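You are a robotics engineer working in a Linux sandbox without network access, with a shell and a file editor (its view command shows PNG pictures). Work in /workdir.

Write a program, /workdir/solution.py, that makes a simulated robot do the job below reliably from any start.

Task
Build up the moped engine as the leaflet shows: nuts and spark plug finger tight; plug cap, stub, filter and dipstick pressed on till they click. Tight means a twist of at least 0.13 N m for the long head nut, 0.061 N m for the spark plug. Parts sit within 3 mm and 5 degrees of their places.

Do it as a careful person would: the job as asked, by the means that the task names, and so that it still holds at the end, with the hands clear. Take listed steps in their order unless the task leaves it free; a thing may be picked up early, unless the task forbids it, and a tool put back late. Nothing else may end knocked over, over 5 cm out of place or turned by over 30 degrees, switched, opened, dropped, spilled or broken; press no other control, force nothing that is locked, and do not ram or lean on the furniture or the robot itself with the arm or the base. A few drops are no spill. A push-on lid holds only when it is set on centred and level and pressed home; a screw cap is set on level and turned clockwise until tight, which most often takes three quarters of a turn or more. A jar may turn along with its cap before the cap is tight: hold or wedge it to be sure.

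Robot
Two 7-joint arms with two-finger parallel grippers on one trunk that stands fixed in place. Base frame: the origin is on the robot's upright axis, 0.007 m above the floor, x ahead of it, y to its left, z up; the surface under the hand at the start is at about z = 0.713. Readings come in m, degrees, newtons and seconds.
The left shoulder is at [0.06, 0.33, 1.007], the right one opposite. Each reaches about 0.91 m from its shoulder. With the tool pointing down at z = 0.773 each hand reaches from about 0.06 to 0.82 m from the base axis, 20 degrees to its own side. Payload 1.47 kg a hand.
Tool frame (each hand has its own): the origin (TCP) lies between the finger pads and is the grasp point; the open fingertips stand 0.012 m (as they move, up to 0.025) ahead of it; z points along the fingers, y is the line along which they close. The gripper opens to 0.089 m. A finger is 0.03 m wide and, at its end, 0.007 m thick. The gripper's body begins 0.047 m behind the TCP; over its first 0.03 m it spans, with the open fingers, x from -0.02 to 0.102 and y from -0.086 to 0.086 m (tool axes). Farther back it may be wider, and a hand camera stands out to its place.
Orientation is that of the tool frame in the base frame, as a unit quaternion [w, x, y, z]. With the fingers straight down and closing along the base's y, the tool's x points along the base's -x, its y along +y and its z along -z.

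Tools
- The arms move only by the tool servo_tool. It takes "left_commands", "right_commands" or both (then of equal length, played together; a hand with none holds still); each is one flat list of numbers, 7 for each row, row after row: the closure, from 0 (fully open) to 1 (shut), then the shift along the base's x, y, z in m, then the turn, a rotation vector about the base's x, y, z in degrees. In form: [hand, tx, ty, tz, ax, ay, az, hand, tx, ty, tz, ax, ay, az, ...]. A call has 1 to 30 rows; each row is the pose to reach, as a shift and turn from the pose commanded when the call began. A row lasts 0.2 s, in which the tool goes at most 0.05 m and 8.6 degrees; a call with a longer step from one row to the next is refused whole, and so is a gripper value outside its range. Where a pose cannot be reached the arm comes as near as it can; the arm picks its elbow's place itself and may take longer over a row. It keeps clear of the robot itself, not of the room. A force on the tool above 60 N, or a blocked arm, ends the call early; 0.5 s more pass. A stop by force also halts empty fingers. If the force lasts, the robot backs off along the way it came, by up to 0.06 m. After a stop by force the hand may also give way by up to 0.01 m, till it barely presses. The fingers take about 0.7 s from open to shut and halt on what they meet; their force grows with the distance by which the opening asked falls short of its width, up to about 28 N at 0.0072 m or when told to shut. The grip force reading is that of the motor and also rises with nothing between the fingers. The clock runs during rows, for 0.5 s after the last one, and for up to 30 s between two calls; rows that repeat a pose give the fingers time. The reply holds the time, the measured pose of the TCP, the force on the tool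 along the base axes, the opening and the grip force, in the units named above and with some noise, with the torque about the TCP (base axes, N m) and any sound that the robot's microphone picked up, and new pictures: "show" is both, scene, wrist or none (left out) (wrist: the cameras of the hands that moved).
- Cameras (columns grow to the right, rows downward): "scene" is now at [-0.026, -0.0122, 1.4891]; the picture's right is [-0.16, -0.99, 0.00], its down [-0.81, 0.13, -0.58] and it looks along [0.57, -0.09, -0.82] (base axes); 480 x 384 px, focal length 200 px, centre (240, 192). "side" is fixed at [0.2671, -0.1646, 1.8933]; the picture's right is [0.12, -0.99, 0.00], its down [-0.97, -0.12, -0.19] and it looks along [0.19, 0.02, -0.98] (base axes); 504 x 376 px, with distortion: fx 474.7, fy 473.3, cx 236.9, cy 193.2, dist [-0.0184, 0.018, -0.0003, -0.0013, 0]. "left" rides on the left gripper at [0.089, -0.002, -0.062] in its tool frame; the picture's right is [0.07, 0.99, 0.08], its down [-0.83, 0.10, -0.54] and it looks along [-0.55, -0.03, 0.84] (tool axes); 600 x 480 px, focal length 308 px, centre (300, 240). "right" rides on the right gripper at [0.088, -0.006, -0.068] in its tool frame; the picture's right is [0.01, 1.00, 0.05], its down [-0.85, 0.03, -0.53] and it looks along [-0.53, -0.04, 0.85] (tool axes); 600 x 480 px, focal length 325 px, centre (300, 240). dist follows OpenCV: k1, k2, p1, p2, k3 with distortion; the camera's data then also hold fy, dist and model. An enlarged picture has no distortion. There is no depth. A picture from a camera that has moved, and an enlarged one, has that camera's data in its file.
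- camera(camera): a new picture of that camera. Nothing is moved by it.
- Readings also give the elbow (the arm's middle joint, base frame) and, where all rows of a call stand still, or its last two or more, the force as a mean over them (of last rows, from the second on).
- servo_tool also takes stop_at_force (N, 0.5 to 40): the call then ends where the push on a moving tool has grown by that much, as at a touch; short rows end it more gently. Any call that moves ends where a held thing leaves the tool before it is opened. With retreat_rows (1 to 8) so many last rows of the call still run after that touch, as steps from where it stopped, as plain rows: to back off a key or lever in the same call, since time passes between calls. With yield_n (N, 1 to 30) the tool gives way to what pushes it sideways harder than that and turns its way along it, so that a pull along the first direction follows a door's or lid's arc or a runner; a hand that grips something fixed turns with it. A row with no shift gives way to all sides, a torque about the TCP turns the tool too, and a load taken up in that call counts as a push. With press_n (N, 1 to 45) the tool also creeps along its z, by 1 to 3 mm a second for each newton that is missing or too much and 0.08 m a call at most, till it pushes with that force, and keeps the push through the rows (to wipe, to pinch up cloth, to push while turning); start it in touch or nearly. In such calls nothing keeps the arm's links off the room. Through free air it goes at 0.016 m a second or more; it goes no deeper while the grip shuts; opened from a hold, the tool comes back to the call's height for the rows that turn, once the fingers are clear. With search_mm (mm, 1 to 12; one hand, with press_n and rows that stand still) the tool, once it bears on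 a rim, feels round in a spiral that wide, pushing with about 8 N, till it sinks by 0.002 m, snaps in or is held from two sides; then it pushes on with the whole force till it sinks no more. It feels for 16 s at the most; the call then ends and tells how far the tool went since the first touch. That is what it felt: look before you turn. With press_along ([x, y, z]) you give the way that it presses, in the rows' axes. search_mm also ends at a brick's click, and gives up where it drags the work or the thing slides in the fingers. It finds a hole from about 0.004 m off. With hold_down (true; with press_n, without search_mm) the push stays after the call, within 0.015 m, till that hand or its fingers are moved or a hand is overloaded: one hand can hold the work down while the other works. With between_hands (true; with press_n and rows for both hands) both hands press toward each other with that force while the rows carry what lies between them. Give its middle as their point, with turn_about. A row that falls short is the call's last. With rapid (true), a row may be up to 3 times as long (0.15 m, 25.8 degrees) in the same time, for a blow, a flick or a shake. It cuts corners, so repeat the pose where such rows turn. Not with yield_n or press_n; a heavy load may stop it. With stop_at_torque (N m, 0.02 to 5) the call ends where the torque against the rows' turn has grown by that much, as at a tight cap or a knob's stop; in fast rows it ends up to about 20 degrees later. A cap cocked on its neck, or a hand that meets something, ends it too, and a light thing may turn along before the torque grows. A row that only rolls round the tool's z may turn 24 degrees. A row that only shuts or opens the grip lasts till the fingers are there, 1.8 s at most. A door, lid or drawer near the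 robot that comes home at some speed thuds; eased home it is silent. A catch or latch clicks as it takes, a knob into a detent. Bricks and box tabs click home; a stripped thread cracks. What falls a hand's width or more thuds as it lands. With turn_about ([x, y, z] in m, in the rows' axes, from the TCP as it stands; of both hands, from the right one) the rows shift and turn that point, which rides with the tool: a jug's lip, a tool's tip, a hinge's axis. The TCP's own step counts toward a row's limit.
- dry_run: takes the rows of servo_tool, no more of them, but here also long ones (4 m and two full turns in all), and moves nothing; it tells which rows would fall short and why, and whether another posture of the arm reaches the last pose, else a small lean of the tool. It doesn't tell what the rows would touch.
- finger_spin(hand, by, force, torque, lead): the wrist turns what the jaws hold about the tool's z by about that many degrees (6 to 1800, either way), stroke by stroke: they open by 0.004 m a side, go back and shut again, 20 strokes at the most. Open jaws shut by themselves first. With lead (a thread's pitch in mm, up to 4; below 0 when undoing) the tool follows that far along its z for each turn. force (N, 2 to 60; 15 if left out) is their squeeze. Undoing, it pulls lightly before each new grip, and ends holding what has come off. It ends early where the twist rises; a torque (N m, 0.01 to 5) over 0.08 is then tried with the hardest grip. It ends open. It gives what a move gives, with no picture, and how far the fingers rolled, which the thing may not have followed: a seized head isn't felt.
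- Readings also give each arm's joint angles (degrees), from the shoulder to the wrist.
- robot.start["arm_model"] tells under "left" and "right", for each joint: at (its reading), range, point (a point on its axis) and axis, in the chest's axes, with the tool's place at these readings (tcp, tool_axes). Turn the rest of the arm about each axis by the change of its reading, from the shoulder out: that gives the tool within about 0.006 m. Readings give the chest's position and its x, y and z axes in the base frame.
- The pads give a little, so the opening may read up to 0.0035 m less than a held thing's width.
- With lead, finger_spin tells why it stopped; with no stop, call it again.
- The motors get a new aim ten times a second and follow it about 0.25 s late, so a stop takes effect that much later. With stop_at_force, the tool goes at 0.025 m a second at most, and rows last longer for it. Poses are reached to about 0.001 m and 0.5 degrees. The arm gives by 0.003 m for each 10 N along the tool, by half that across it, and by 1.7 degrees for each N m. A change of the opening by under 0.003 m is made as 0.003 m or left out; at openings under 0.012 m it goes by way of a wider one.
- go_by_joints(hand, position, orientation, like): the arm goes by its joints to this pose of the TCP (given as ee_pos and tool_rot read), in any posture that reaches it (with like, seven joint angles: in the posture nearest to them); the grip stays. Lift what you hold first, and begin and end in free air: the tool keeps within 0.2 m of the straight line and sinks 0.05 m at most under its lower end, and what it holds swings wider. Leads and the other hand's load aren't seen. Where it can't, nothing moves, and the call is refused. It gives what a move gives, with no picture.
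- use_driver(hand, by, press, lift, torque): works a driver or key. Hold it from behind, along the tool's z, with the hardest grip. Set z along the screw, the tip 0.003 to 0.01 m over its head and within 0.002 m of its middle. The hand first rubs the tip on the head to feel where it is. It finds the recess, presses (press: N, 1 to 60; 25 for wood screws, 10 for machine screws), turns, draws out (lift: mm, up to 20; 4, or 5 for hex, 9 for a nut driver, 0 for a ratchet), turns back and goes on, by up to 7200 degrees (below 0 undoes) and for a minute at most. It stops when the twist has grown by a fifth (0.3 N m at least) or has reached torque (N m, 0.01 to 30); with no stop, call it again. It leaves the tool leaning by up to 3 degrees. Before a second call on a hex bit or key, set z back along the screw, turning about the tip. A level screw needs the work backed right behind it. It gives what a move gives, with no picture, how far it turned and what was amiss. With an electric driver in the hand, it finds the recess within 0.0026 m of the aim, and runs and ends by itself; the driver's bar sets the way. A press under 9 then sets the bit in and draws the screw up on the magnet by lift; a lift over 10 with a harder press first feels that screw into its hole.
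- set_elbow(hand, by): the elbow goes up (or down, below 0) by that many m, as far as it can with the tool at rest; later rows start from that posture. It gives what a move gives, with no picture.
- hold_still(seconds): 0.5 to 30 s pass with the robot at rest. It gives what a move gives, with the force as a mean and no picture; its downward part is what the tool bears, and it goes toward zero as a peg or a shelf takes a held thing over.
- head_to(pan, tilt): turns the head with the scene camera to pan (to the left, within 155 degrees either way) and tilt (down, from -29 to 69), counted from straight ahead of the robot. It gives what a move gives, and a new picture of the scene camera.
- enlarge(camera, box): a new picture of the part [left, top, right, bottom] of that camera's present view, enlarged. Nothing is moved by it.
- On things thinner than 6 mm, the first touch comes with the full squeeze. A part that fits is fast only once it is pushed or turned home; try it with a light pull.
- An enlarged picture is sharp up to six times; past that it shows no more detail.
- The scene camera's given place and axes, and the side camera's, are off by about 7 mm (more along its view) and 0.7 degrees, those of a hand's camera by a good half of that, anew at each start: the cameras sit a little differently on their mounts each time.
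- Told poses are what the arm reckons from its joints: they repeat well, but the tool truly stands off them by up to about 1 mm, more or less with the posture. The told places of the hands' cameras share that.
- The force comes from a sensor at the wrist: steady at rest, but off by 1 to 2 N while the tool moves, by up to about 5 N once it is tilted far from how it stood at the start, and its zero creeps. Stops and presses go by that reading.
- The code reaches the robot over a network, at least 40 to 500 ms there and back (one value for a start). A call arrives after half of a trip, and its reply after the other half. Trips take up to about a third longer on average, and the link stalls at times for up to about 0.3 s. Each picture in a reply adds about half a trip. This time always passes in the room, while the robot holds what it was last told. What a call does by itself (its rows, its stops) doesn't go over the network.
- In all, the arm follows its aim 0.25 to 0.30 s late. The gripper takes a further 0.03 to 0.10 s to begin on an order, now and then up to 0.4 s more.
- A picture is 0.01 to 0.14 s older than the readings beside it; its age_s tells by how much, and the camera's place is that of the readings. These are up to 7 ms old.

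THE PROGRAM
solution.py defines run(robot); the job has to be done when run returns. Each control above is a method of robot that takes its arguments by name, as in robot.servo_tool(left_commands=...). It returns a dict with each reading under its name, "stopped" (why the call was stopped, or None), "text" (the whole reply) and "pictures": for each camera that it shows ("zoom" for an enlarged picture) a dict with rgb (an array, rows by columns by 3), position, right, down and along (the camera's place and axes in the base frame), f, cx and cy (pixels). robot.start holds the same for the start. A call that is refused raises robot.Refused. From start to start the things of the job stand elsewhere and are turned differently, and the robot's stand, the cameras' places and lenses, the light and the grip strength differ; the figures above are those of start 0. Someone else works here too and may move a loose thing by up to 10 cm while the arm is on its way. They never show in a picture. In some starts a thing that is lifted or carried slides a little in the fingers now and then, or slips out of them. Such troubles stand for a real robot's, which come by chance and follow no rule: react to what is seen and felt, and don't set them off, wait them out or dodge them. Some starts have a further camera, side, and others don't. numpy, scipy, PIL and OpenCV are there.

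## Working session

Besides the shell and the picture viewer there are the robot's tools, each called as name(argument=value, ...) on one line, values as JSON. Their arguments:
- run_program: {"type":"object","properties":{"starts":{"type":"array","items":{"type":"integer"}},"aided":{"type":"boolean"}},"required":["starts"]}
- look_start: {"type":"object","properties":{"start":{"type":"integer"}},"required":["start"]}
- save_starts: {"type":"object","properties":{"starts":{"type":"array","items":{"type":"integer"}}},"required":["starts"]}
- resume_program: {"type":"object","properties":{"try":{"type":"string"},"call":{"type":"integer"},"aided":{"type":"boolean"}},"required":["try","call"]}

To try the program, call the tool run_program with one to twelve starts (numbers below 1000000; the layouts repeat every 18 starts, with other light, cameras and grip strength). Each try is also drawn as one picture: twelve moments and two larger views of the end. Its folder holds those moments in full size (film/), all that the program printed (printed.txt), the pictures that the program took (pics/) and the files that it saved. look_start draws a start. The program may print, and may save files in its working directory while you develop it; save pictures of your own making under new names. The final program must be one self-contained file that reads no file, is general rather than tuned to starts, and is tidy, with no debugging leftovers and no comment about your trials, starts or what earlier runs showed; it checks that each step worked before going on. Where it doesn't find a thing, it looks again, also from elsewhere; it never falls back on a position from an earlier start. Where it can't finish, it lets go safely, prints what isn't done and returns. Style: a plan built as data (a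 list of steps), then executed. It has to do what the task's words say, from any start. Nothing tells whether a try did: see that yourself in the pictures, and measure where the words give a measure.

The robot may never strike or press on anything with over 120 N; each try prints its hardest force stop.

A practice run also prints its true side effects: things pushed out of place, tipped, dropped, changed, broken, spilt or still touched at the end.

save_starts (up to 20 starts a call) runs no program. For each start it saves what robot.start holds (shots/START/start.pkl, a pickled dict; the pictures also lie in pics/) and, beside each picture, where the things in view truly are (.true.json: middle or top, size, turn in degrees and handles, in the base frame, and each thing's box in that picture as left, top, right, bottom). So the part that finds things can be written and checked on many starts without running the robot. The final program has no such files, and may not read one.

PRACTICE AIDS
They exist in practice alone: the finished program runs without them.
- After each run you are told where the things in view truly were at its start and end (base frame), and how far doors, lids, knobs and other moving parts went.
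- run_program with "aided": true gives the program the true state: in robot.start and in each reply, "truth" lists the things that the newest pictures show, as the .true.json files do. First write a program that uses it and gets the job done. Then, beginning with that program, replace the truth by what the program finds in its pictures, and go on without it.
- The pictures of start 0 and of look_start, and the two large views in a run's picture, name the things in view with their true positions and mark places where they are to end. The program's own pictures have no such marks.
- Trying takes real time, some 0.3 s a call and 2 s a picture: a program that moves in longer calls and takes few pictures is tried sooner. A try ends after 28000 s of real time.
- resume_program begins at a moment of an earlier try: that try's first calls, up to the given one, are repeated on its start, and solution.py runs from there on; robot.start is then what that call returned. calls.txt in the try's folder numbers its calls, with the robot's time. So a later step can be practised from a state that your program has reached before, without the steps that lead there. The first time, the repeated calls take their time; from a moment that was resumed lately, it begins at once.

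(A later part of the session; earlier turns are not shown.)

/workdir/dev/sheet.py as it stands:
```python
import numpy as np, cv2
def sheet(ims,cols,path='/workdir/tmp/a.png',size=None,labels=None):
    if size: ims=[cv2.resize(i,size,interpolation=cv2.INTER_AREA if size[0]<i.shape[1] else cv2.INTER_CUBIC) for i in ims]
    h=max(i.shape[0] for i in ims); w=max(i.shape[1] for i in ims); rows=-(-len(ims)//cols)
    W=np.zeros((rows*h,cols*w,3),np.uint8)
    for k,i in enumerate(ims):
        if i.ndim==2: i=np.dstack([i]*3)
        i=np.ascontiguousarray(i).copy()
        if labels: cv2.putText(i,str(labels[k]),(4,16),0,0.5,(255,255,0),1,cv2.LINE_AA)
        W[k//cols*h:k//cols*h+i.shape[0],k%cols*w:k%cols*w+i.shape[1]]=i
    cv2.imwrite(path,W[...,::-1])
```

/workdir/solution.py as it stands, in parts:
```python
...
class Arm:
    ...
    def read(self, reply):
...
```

run_program(starts=[192,193,194,195,196,197,198,199,218,219])

```text
start 192: the program ran to its end; ended at 2033 s after 715 calls; force stops 0; side effects: none; picture: runs/076_start192/film.png
truly, at the start (base frame, m): base gasket middle [0.37, 0.358, 0.732], turned -79.0 degrees; finned cylinder barrel middle [0.334, 0.015, 0.747], turned 173.0 degrees; copper head gasket middle [0.391, 0.248, 0.732], turned -79.0 degrees; cylinder head middle [0.604, 0.249, 0.731], turned -86.0 degrees; thick washer middle [0.271, -0.059, 0.733], turned -84.0 degrees; thick washer middle [0.276, -0.102, 0.733], turned -84.0 degrees; thick washer middle [0.28, -0.145, 0.733], turned -84.0 degrees; thick washer middle [0.285, -0.189, 0.733], turned -84.0 degrees; long head nut middle [0.633, 0.015, 0.722], turned -179.0 degrees; long head nut middle [0.507, -0.134, 0.722], turned 111.0 degrees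; long head nut middle [0.504, -0.222, 0.722], turned 132.0 degrees; long head nut middle [0.568, -0.122, 0.722], turned -6.0 degrees; spark plug middle [0.402, -0.417, 0.723], turned -166.0 degrees; spark plug cap middle [0.597, -0.032, 0.725], turned -112.0 degrees; intake stub middle [0.369, -0.074, 0.729], turned -76.0 degrees; air filter middle [0.593, -0.179, 0.737], turned -21.0 degrees
truly, at the end (base frame, m): base gasket middle [0.49, 0.071, 0.811], turned -97.0 degrees; finned cylinder barrel middle [0.49, 0.071, 0.843], turned -96.0 degrees; copper head gasket middle [0.49, 0.071, 0.874], turned -96.0 degrees; cylinder head middle [0.49, 0.071, 0.89], turned -96.0 degrees; thick washer middle [0.513, 0.092, 0.898], turned 28.0 degrees; thick washer middle [0.467, 0.052, 0.898], turned -31.0 degrees; thick washer middle [0.508, 0.047, 0.898], turned -102.0 degrees; thick washer middle [0.472, 0.097, 0.898], turned -63.0 degrees; long head nut middle [0.508, 0.047, 0.912], turned -125.0 degrees; long head nut middle [0.513, 0.092, 0.912], turned 58.0 degrees; long head nut middle [0.467, 0.052, 0.912], turned -28.0 degrees; long head nut middle [0.472, 0.097, 0.912], turned 87.0 degrees; spark plug middle [0.49, 0.071, 0.916], turned 63.0 degrees; spark plug cap middle [0.49, 0.071, 0.951], turned -68.0 degrees; intake stub middle [0.481, -0.009, 0.805], turned -110.0 degrees; air filter middle [0.481, -0.009, 0.832], turned -67.0 degrees
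Setback: the head nut slipped out.
The engine is built up.

start 193: the program ran to its end; ended at 1884 s after 701 calls; force stops 0; side effects: none; picture: runs/076_start193/film.png
truly, at the start (base frame, m): base gasket middle [0.372, 0.223, 0.734], turned 50.0 degrees; finned cylinder barrel middle [0.678, 0.012, 0.75], turned -70.0 degrees; copper head gasket middle [0.362, 0.117, 0.734], turned 79.0 degrees; cylinder head middle [0.563, 0.297, 0.733], turned -51.0 degrees; thick washer middle [0.428, -0.157, 0.735], turned -114.0 degrees; thick washer middle [0.43, -0.201, 0.735], turned 87.0 degrees; thick washer middle [0.434, -0.245, 0.735], turned 113.0 degrees; thick washer middle [0.435, -0.291, 0.735], turned 89.0 degrees; long head nut middle [0.533, 0.157, 0.724], turned 10.0 degrees; long head nut middle [0.372, 0.003, 0.724], turned -59.0 degrees; long head nut middle [0.58, -0.123, 0.724], turned -127.0 degrees; long head nut middle [0.495, -0.163, 0.724], turned 138.0 degrees; spark plug middle [0.703, -0.1, 0.726], turned -67.0 degrees; spark plug cap middle [0.428, -0.027, 0.728], turned 131.0 degrees; intake stub middle [0.615, -0.414, 0.732], turned -46.0 degrees; air filter middle [0.526, -0.45, 0.74], turned -2.0 degrees
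truly, at the end (base frame, m): base gasket middle [0.551, 0.058, 0.815], turned 95.0 degrees; finned cylinder barrel middle [0.552, 0.058, 0.847], turned -85.0 degrees; copper head gasket middle [0.551, 0.058, 0.88], turned 95.0 degrees; cylinder head middle [0.55, 0.058, 0.896], turned -85.0 degrees; thick washer middle [0.57, 0.083, 0.904], turned -50.0 degrees; thick washer middle [0.527, 0.08, 0.904], turned 102.0 degrees; thick washer middle [0.574, 0.038, 0.904], turned 119.0 degrees; thick washer middle [0.532, 0.033, 0.904], turned 10.0 degrees; long head nut middle [0.574, 0.038, 0.918], turned 55.0 degrees; long head nut middle [0.532, 0.034, 0.918], turned 25.0 degrees; long head nut middle [0.528, 0.08, 0.918], turned -59.0 degrees; long head nut middle [0.57, 0.084, 0.918], turned 150.0 degrees; spark plug middle [0.55, 0.058, 0.922], turned 79.0 degrees; spark plug cap middle [0.55, 0.059, 0.959], turned -174.0 degrees; intake stub middle [0.559, -0.024, 0.809], turned -66.0 degrees; air filter middle [0.559, -0.024, 0.836], turned -19.0 degrees
Setback: the head nut slipped out.
The engine is built up.

start 194: the program ran to its end; ended at 3345 s after 1235 calls; force stops 0; side effects: none; picture: runs/076_start194/film.png
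truly, at the start (base frame, m): base gasket middle [0.443, 0.157, 0.728], turned 63.0 degrees; finned cylinder barrel middle [0.384, 0.432, 0.744], turned -21.0 degrees; copper head gasket middle [0.467, 0.254, 0.728], turned 80.0 degrees; cylinder head middle [0.545, 0.335, 0.727], turned -7.0 degrees; thick washer middle [0.402, -0.2, 0.729], turned 96.0 degrees; thick washer middle [0.392, -0.245, 0.729], turned 67.0 degrees; thick washer middle [0.382, -0.29, 0.729], turned -121.0 degrees; thick washer middle [0.373, -0.336, 0.729], turned 94.0 degrees; long head nut middle [0.47, -0.285, 0.718], turned 136.0 degrees; long head nut middle [0.434, -0.323, 0.718], turned 175.0 degrees; long head nut middle [0.395, -0.067, 0.718], turned 17.0 degrees; long head nut middle [0.461, -0.209, 0.718], turned -136.0 degrees; spark plug middle [0.744, -0.413, 0.72], turned 104.0 degrees; spark plug cap middle [0.56, -0.371, 0.721], turned -83.0 degrees; intake stub middle [0.615, -0.088, 0.731], turned -172.0 degrees; air filter middle [0.452, -0.417, 0.734], turned -77.0 degrees
truly, at the end (base frame, m): base gasket middle [0.546, 0.048, 0.813], turned 94.0 degrees; finned cylinder barrel middle [0.546, 0.049, 0.847], turned 93.0 degrees; copper head gasket middle [0.546, 0.048, 0.881], turned 93.0 degrees; cylinder head middle [0.546, 0.048, 0.898], turned -87.0 degrees; thick washer middle [0.525, 0.023, 0.906], turned 73.0 degrees; thick washer middle [0.569, 0.026, 0.906], turned -29.0 degrees; thick washer middle [0.521, 0.071, 0.906], turned 161.0 degrees; thick washer middle [0.565, 0.074, 0.906], turned -3.0 degrees; long head nut middle [0.566, 0.074, 0.921], turned 78.0 degrees; long head nut middle [0.569, 0.026, 0.921], turned 117.0 degrees; long head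 nut middle [0.525, 0.023, 0.921], turned -67.0 degrees; long head nut middle [0.522, 0.071, 0.921], turned 121.0 degrees; spark plug middle [0.546, 0.048, 0.925], turned -107.0 degrees; spark plug cap middle [0.546, 0.048, 0.962], turned -177.0 degrees; intake stub middle [0.551, -0.038, 0.806], turned 100.0 degrees; air filter middle [0.551, -0.038, 0.835], turned -111.0 degrees
Setback: the copper head gasket slipped out.
Setback: the washer slipped out.
Setback: the washer cannot be taken to its seat.
Setback: the left arm stopped in row 4 (left hand): the force on the tool changed by as much as was asked; the commanded pose now lies on the row's line, as far along as the tool got.
Setback: no spark plug is to be seen.
The engine is built up.

start 195: the program ran to its end; ended at 1866 s after 634 calls; force stops 0; side effects: none; picture: runs/076_start195/film.png
truly, at the start (base frame, m): base gasket middle [0.356, 0.233, 0.729], turned 102.0 degrees; finned cylinder barrel middle [0.486, 0.143, 0.747], turned 137.0 degrees; copper head gasket middle [0.368, 0.143, 0.729], turned -89.0 degrees; cylinder head middle [0.61, 0.269, 0.729], turned 134.0 degrees; thick washer middle [0.373, -0.265, 0.731], turned 85.0 degrees; thick washer middle [0.359, -0.31, 0.731], turned 54.0 degrees; thick washer middle [0.348, -0.356, 0.731], turned 85.0 degrees; thick washer middle [0.334, -0.4, 0.731], turned -93.0 degrees; long head nut middle [0.634, -0.353, 0.72], turned 88.0 degrees; long head nut middle [0.348, -0.077, 0.72], turned 10.0 degrees; long head nut middle [0.343, -0.143, 0.72], turned 92.0 degrees; long head nut middle [0.282, -0.354, 0.72], turned 36.0 degrees; spark plug middle [0.255, -0.455, 0.721], turned 46.0 degrees; spark plug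 cap middle [0.586, -0.248, 0.723], turned -98.0 degrees; intake stub middle [0.562, -0.522, 0.728], turned 51.0 degrees; air filter middle [0.659, -0.105, 0.736], turned -117.0 degrees
truly, at the end (base frame, m): base gasket middle [0.499, -0.033, 0.815], turned 86.0 degrees; finned cylinder barrel middle [0.499, -0.033, 0.85], turned -94.0 degrees; copper head gasket middle [0.499, -0.033, 0.884], turned -94.0 degrees; cylinder head middle [0.5, -0.033, 0.901], turned -94.0 degrees; thick washer middle [0.522, -0.01, 0.909], turned 137.0 degrees; thick washer middle [0.478, -0.006, 0.909], turned 96.0 degrees; thick washer middle [0.475, -0.056, 0.909], turned -134.0 degrees; thick washer middle [0.519, -0.058, 0.909], turned 38.0 degrees; long head nut middle [0.523, -0.009, 0.924], turned 17.0 degrees; long head nut middle [0.478, -0.007, 0.924], turned -58.0 degrees; long head nut middle [0.52, -0.058, 0.924], turned 60.0 degrees; long head nut middle [0.475, -0.055, 0.924], turned -86.0 degrees; spark plug middle [0.5, -0.033, 0.928], turned 46.0 degrees; spark plug cap middle [0.5, -0.033, 0.966], turned -63.0 degrees; intake stub middle [0.493, -0.119, 0.809], turned 90.0 degrees; air filter middle [0.493, -0.119, 0.838], turned 74.0 degrees
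The engine is built up.

start 196: the program ran to its end; ended at 2316 s after 744 calls; force stops 0; side effects: none; picture: runs/076_start196/film.png
truly, at the start (base frame, m): base gasket middle [0.395, -0.255, 0.744], turned -107.0 degrees; finned cylinder barrel middle [0.362, 0.022, 0.759], turned 54.0 degrees; copper head gasket middle [0.379, -0.369, 0.744], turned 72.0 degrees; cylinder head middle [0.602, 0.297, 0.743], turned -138.0 degrees; thick washer middle [0.436, 0.299, 0.745], turned -54.0 degrees; thick washer middle [0.455, 0.261, 0.745], turned 106.0 degrees; thick washer middle [0.474, 0.22, 0.745], turned 97.0 degrees; thick washer middle [0.491, 0.182, 0.745], turned 98.0 degrees; long head nut middle [0.409, -0.091, 0.735], turned 17.0 degrees; long head nut middle [0.407, -0.163, 0.735], turned -9.0 degrees; long head nut middle [0.337, -0.17, 0.735], turned 46.0 degrees; long head nut middle [0.581, -0.256, 0.735], turned -159.0 degrees; spark plug middle [0.631, -0.287, 0.736], turned -166.0 degrees; spark plug cap middle [0.654, -0.113, 0.738], turned 109.0 degrees; intake stub middle [0.459, -0.533, 0.742], turned 83.0 degrees; air filter middle [0.623, -0.002, 0.75], turned -136.0 degrees
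truly, at the end (base frame, m): base gasket middle [0.52, -0.001, 0.822], turned 96.0 degrees; finned cylinder barrel middle [0.521, -0.001, 0.854], turned 97.0 degrees; copper head gasket middle [0.52, -0.001, 0.885], turned -84.0 degrees; cylinder head middle [0.52, 0.0, 0.9], turned 96.0 degrees; thick washer middle [0.501, -0.025, 0.908], turned 131.0 degrees; thick washer middle [0.497, 0.019, 0.908], turned 120.0 degrees; long head nut middle [0.498, 0.019, 0.922], turned -97.0 degrees; long head nut middle [0.502, -0.025, 0.922], turned -53.0 degrees; long head nut middle [0.538, 0.023, 0.922], turned -40.0 degrees; long head nut middle [0.542, -0.021, 0.922], turned 129.0 degrees; spark plug middle [0.52, 0.0, 0.926], turned -109.0 degrees; spark plug cap middle [0.52, 0.0, 0.96], turned 52.0 degrees; intake stub middle [0.527, -0.08, 0.816], turned 103.0 degrees; air filter middle [0.527, -0.08, 0.843], turned -143.0 degrees; oil dipstick middle [0.532, -0.13, 0.807], turned 154.0 degrees; gasket rest middle [0.389, -0.311, 0.736], turned -99.0 degrees
The engine is built up.

start 197: the program ran to its end; ended at 2133 s after 721 calls; force stops 0; side effects: none; picture: runs/076_start197/film.png
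truly, at the start (base frame, m): base gasket middle [0.304, 0.164, 0.738], turned 97.0 degrees; finned cylinder barrel middle [0.441, -0.262, 0.757], turned -90.0 degrees; copper head gasket middle [0.315, 0.064, 0.738], turned -82.0 degrees; cylinder head middle [0.452, 0.315, 0.739], turned 67.0 degrees; thick washer middle [0.324, -0.316, 0.741], turned -97.0 degrees; thick washer middle [0.331, -0.365, 0.741], turned -60.0 degrees; thick washer middle [0.337, -0.413, 0.741], turned 101.0 degrees; thick washer middle [0.343, -0.46, 0.741], turned -84.0 degrees; long head nut middle [0.32, -0.242, 0.729], turned -118.0 degrees; long head nut middle [0.601, -0.302, 0.729], turned -176.0 degrees; long head nut middle [0.507, -0.52, 0.729], turned -16.0 degrees; long head nut middle [0.379, -0.23, 0.729], turned 23.0 degrees; spark plug middle [0.54, 0.198, 0.763], turned -136.0 degrees; spark plug cap middle [0.501, -0.291, 0.732], turned 79.0 degrees; intake stub middle [0.608, -0.517, 0.737], turned -103.0 degrees; air filter middle [0.561, -0.24, 0.746], turned -13.0 degrees
truly, at the end (base frame, m): base gasket middle [0.445, -0.013, 0.828], turned 90.0 degrees; finned cylinder barrel middle [0.445, -0.012, 0.864], turned -90.0 degrees; copper head gasket middle [0.445, -0.013, 0.899], turned -91.0 degrees; cylinder head middle [0.445, -0.014, 0.917], turned -90.0 degrees; thick washer middle [0.468, -0.038, 0.925], turned 134.0 degrees; thick washer middle [0.421, 0.013, 0.925], turned -162.0 degrees; thick washer middle [0.467, 0.013, 0.925], turned 2.0 degrees; thick washer middle [0.421, -0.038, 0.925], turned -89.0 degrees; long head nut middle [0.468, -0.038, 0.941], turned 62.0 degrees; long head nut middle [0.468, 0.013, 0.941], turned -38.0 degrees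; long head nut middle [0.421, -0.038, 0.941], turned 173.0 degrees; long head nut middle [0.421, 0.013, 0.941], turned 40.0 degrees; spark plug middle [0.445, -0.014, 0.946], turned -24.0 degrees; spark plug cap middle [0.445, -0.014, 0.985], turned -46.0 degrees; intake stub middle [0.445, -0.103, 0.822], turned -32.0 degrees; air filter middle [0.445, -0.103, 0.852], turned -176.0 degrees
The engine is built up.

start 198: the program ran to its end; ended at 2170 s after 722 calls; force stops 0; side effects: none; picture: runs/076_start198/film.png
truly, at the start (base frame, m): base gasket middle [0.379, 0.221, 0.729], turned 72.0 degrees; finned cylinder barrel middle [0.395, -0.002, 0.747], turned 68.0 degrees; copper head gasket middle [0.362, 0.108, 0.729], turned -100.0 degrees; cylinder head middle [0.551, 0.169, 0.73], turned 130.0 degrees; thick washer middle [0.354, -0.354, 0.732], turned -71.0 degrees; thick washer middle [0.357, -0.402, 0.732], turned -102.0 degrees; thick washer middle [0.36, -0.449, 0.732], turned -68.0 degrees; thick washer middle [0.362, -0.497, 0.732], turned -72.0 degrees; long head nut middle [0.501, -0.26, 0.72], turned 113.0 degrees; long head nut middle [0.423, -0.149, 0.72], turned -57.0 degrees; long head nut middle [0.657, -0.553, 0.72], turned -27.0 degrees; long head nut middle [0.395, -0.22, 0.72], turned -37.0 degrees; spark plug middle [0.539, -0.503, 0.722], turned 178.0 degrees; spark plug cap middle [0.346, -0.248, 0.724], turned 56.0 degrees; intake stub middle [0.69, -0.128, 0.728], turned -50.0 degrees; air filter middle [0.626, -0.27, 0.737], turned 147.0 degrees
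truly, at the end (base frame, m): base gasket middle [0.54, -0.061, 0.818], turned 88.0 degrees; finned cylinder barrel middle [0.539, -0.061, 0.853], turned -92.0 degrees; copper head gasket middle [0.539, -0.061, 0.888], turned -92.0 degrees; cylinder head middle [0.539, -0.061, 0.906], turned 87.0 degrees; thick washer middle [0.56, -0.086, 0.914], turned -152.0 degrees; thick washer middle [0.517, -0.034, 0.914], turned -151.0 degrees; thick washer middle [0.562, -0.036, 0.914], turned -96.0 degrees; thick washer middle [0.516, -0.084, 0.914], turned -78.0 degrees; long head nut middle [0.517, -0.035, 0.93], turned 131.0 degrees; long head nut middle [0.561, -0.086, 0.93], turned 148.0 degrees; long head nut middle [0.563, -0.036, 0.93], turned 145.0 degrees; long head nut middle [0.515, -0.085, 0.93], turned -35.0 degrees; spark plug middle [0.539, -0.061, 0.934], turned -49.0 degrees; spark plug cap middle [0.539, -0.061, 0.973], turned -62.0 degrees; intake stub middle [0.535, -0.15, 0.812], turned -23.0 degrees; air filter middle [0.535, -0.15, 0.841], turned 139.0 degrees
Setback: the cylinder barrel has been moved.
The engine is built up.

start 199: the program ran to its end; ended at 1974 s after 702 calls; force stops 0; side effects: none; picture: runs/076_start199/film.png
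truly, at the start (base frame, m): base gasket middle [0.307, 0.075, 0.733], turned 108.0 degrees; finned cylinder barrel middle [0.43, 0.151, 0.749], turned -53.0 degrees; copper head gasket middle [0.307, 0.188, 0.733], turned 70.0 degrees; cylinder head middle [0.513, 0.287, 0.732], turned 152.0 degrees; thick washer middle [0.271, -0.206, 0.734], turned -57.0 degrees; thick washer middle [0.275, -0.253, 0.734], turned 84.0 degrees; thick washer middle [0.278, -0.3, 0.734], turned -103.0 degrees; thick washer middle [0.282, -0.348, 0.734], turned -70.0 degrees; long head nut middle [0.561, -0.231, 0.722], turned 142.0 degrees; long head nut middle [0.314, -0.019, 0.722], turned 25.0 degrees; long head nut middle [0.605, -0.21, 0.722], turned 96.0 degrees; long head nut middle [0.537, -0.176, 0.722], turned -124.0 degrees; spark plug middle [0.574, -0.01, 0.724], turned 72.0 degrees; spark plug cap middle [0.55, 0.094, 0.726], turned -102.0 degrees; intake stub middle [0.244, -0.037, 0.73], turned 101.0 degrees; air filter middle [0.581, -0.102, 0.739], turned 18.0 degrees
truly, at the end (base frame, m): base gasket middle [0.428, 0.034, 0.82], turned 91.0 degrees; finned cylinder barrel middle [0.428, 0.034, 0.855], turned -89.0 degrees; copper head gasket middle [0.428, 0.034, 0.89], turned 91.0 degrees; cylinder head middle [0.428, 0.033, 0.908], turned 91.0 degrees; thick washer middle [0.451, 0.008, 0.916], turned -20.0 degrees; thick washer middle [0.405, 0.058, 0.916], turned 96.0 degrees; thick washer middle [0.45, 0.059, 0.916], turned 99.0 degrees; thick washer middle [0.405, 0.009, 0.916], turned 130.0 degrees; long head nut middle [0.405, 0.008, 0.932], turned 113.0 degrees; long head nut middle [0.45, 0.059, 0.932], turned 112.0 degrees; long head nut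 middle [0.404, 0.058, 0.932], turned -140.0 degrees; long head nut middle [0.451, 0.009, 0.932], turned -106.0 degrees; spark plug middle [0.428, 0.033, 0.936], turned 112.0 degrees; spark plug cap middle [0.428, 0.033, 0.974], turned 103.0 degrees; intake stub middle [0.429, -0.056, 0.813], turned -29.0 degrees; air filter middle [0.429, -0.056, 0.843], turned 32.0 degrees
The engine is built up.

start 218: the program ran to its end; ended at 2057 s after 695 calls; force stops 0; side effects: none; picture: runs/076_start218/film.png
truly, at the start (base frame, m): base gasket middle [0.346, 0.353, 0.741], turned 95.0 degrees; finned cylinder barrel middle [0.322, 0.095, 0.758], turned 178.0 degrees; copper head gasket middle [0.321, 0.256, 0.741], turned 69.0 degrees; cylinder head middle [0.532, 0.339, 0.741], turned 13.0 degrees; thick washer middle [0.304, -0.113, 0.743], turned 89.0 degrees; thick washer middle [0.297, -0.159, 0.743], turned 83.0 degrees; thick washer middle [0.291, -0.204, 0.743], turned 65.0 degrees; thick washer middle [0.284, -0.251, 0.743], turned 107.0 degrees; long head nut middle [0.297, 0.005, 0.731], turned 103.0 degrees; long head nut middle [0.586, -0.325, 0.731], turned -122.0 degrees; long head nut middle [0.509, -0.122, 0.731], turned 58.0 degrees; long head nut middle [0.302, -0.347, 0.731], turned 58.0 degrees; spark plug middle [0.238, -0.111, 0.733], turned -16.0 degrees; spark plug cap middle [0.591, -0.071, 0.735], turned -176.0 degrees; intake stub middle [0.612, -0.26, 0.739], turned -129.0 degrees; air filter middle [0.637, 0.09, 0.748], turned -55.0 degrees
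truly, at the end (base frame, m): base gasket middle [0.484, 0.117, 0.826], turned -96.0 degrees; finned cylinder barrel middle [0.484, 0.117, 0.86], turned -96.0 degrees; copper head gasket middle [0.483, 0.117, 0.895], turned 84.0 degrees; cylinder head middle [0.483, 0.117, 0.911], turned -96.0 degrees; thick washer middle [0.458, 0.095, 0.919], turned 148.0 degrees; thick washer middle [0.464, 0.145, 0.919], turned 91.0 degrees; thick washer middle [0.508, 0.14, 0.919], turned 121.0 degrees; thick washer middle [0.503, 0.091, 0.919], turned 120.0 degrees; long head nut middle [0.503, 0.091, 0.935], turned 136.0 degrees; long head nut middle [0.508, 0.14, 0.935], turned -4.0 degrees; long head nut middle [0.463, 0.144, 0.935], turned -19.0 degrees; long head nut middle [0.458, 0.096, 0.935], turned -67.0 degrees; spark plug middle [0.483, 0.117, 0.939], turned 24.0 degrees; spark plug cap middle [0.483, 0.117, 0.976], turned 56.0 degrees; intake stub middle [0.474, 0.031, 0.82], turned -150.0 degrees; air filter middle [0.474, 0.031, 0.849], turned -178.0 degrees
The engine is built up.

start 219: the program ran to its end; ended at 2299 s after 769 calls; force stops 0; side effects: none; picture: runs/076_start219/film.png
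truly, at the start (base frame, m): base gasket middle [0.287, 0.458, 0.73], turned 93.0 degrees; finned cylinder barrel middle [0.439, 0.485, 0.748], turned 66.0 degrees; copper head gasket middle [0.311, 0.35, 0.73], turned -78.0 degrees; cylinder head middle [0.55, 0.489, 0.731], turned -174.0 degrees; thick washer middle [0.354, -0.11, 0.733], turned 106.0 degrees; thick washer middle [0.358, -0.155, 0.733], turned -90.0 degrees; thick washer middle [0.365, -0.201, 0.733], turned -71.0 degrees; thick washer middle [0.369, -0.248, 0.733], turned 78.0 degrees; long head nut middle [0.599, 0.206, 0.721], turned 38.0 degrees; long head nut middle [0.744, -0.059, 0.721], turned 135.0 degrees; long head nut middle [0.34, 0.037, 0.721], turned -45.0 degrees; long head nut middle [0.296, 0.246, 0.721], turned -44.0 degrees; spark plug middle [0.259, -0.034, 0.723], turned -126.0 degrees; spark plug cap middle [0.523, -0.012, 0.725], turned -153.0 degrees; intake stub middle [0.629, -0.073, 0.729], turned 24.0 degrees; air filter middle [0.569, 0.077, 0.738], turned -65.0 degrees
truly, at the end (base frame, m): base gasket middle [0.468, 0.226, 0.817], turned -88.0 degrees; finned cylinder barrel middle [0.467, 0.226, 0.851], turned 92.0 degrees; copper head gasket middle [0.468, 0.225, 0.885], turned 92.0 degrees; cylinder head middle [0.468, 0.225, 0.902], turned -88.0 degrees; thick washer middle [0.489, 0.25, 0.91], turned -140.0 degrees; thick washer middle [0.444, 0.249, 0.91], turned 166.0 degrees; thick washer middle [0.446, 0.2, 0.91], turned 31.0 degrees; thick washer middle [0.49, 0.202, 0.91], turned 85.0 degrees; long head nut middle [0.444, 0.249, 0.926], turned 149.0 degrees; long head nut middle [0.491, 0.202, 0.926], turned 7.0 degrees; long head nut middle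 [0.446, 0.2, 0.926], turned 31.0 degrees; long head nut middle [0.489, 0.251, 0.926], turned -63.0 degrees; spark plug middle [0.468, 0.225, 0.929], turned -96.0 degrees; spark plug cap middle [0.468, 0.225, 0.967], turned -88.0 degrees; intake stub middle [0.47, 0.138, 0.81], turned 44.0 degrees; air filter middle [0.47, 0.138, 0.839], turned -117.0 degrees
Setback: the head nut slipped out.
Setback: the head nut slipped out.
The engine is built up.
```

```bash
cd /workdir; cmp solution.py runs/076_start219/solution.py && echo same; python3 - <<'E'
exec(open('dev/sheet.py').read())
import glob,os
runs=sorted(glob.glob('runs/076_start*'))
ims=[cv2.imread(max(glob.glob(r+'/pics/*_zoom.png'),key=lambda f:int(os.path.basename(f).split('_')[0])))[...,::-1] for r in runs]
sheet(ims,4,size=(330,264),labels=[r[-3:] for r in runs])
E
```

```text
same
```

View /workdir/tmp/a.png

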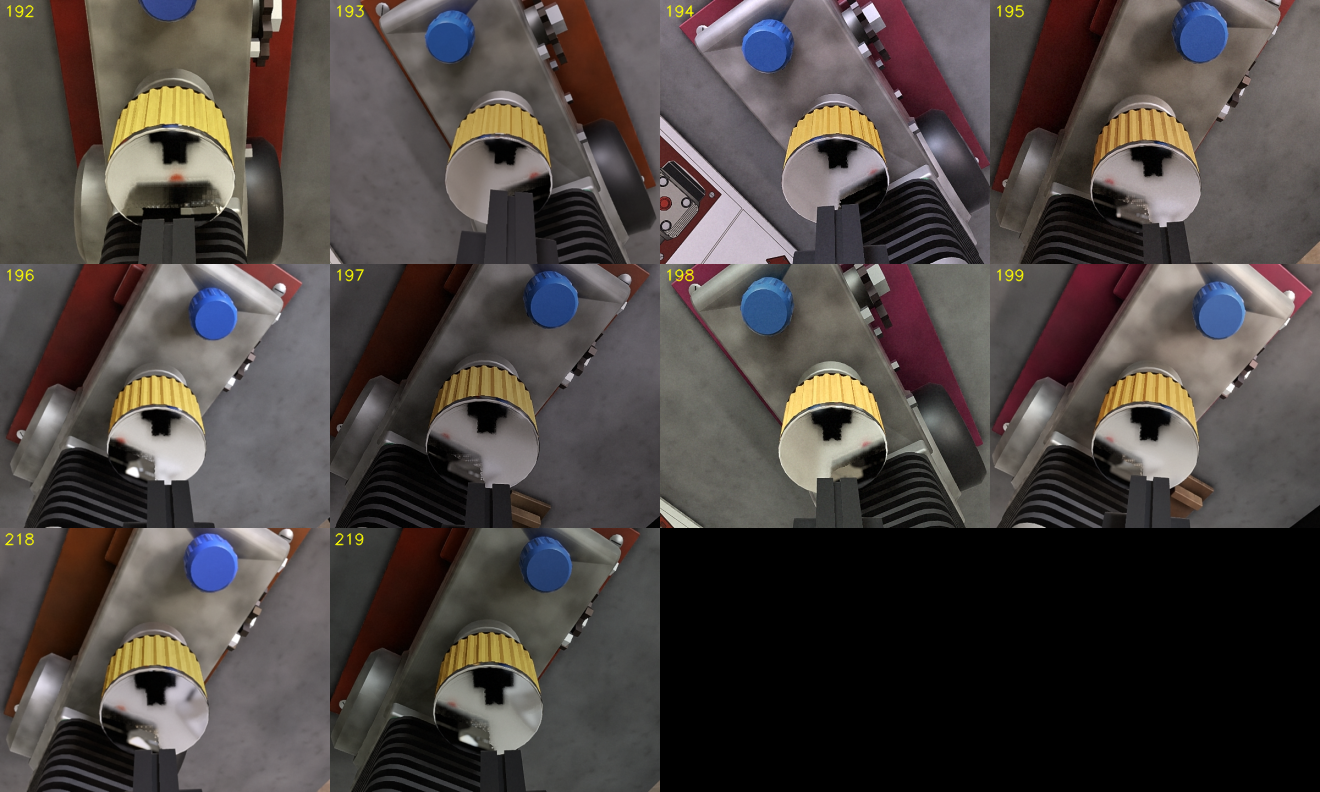

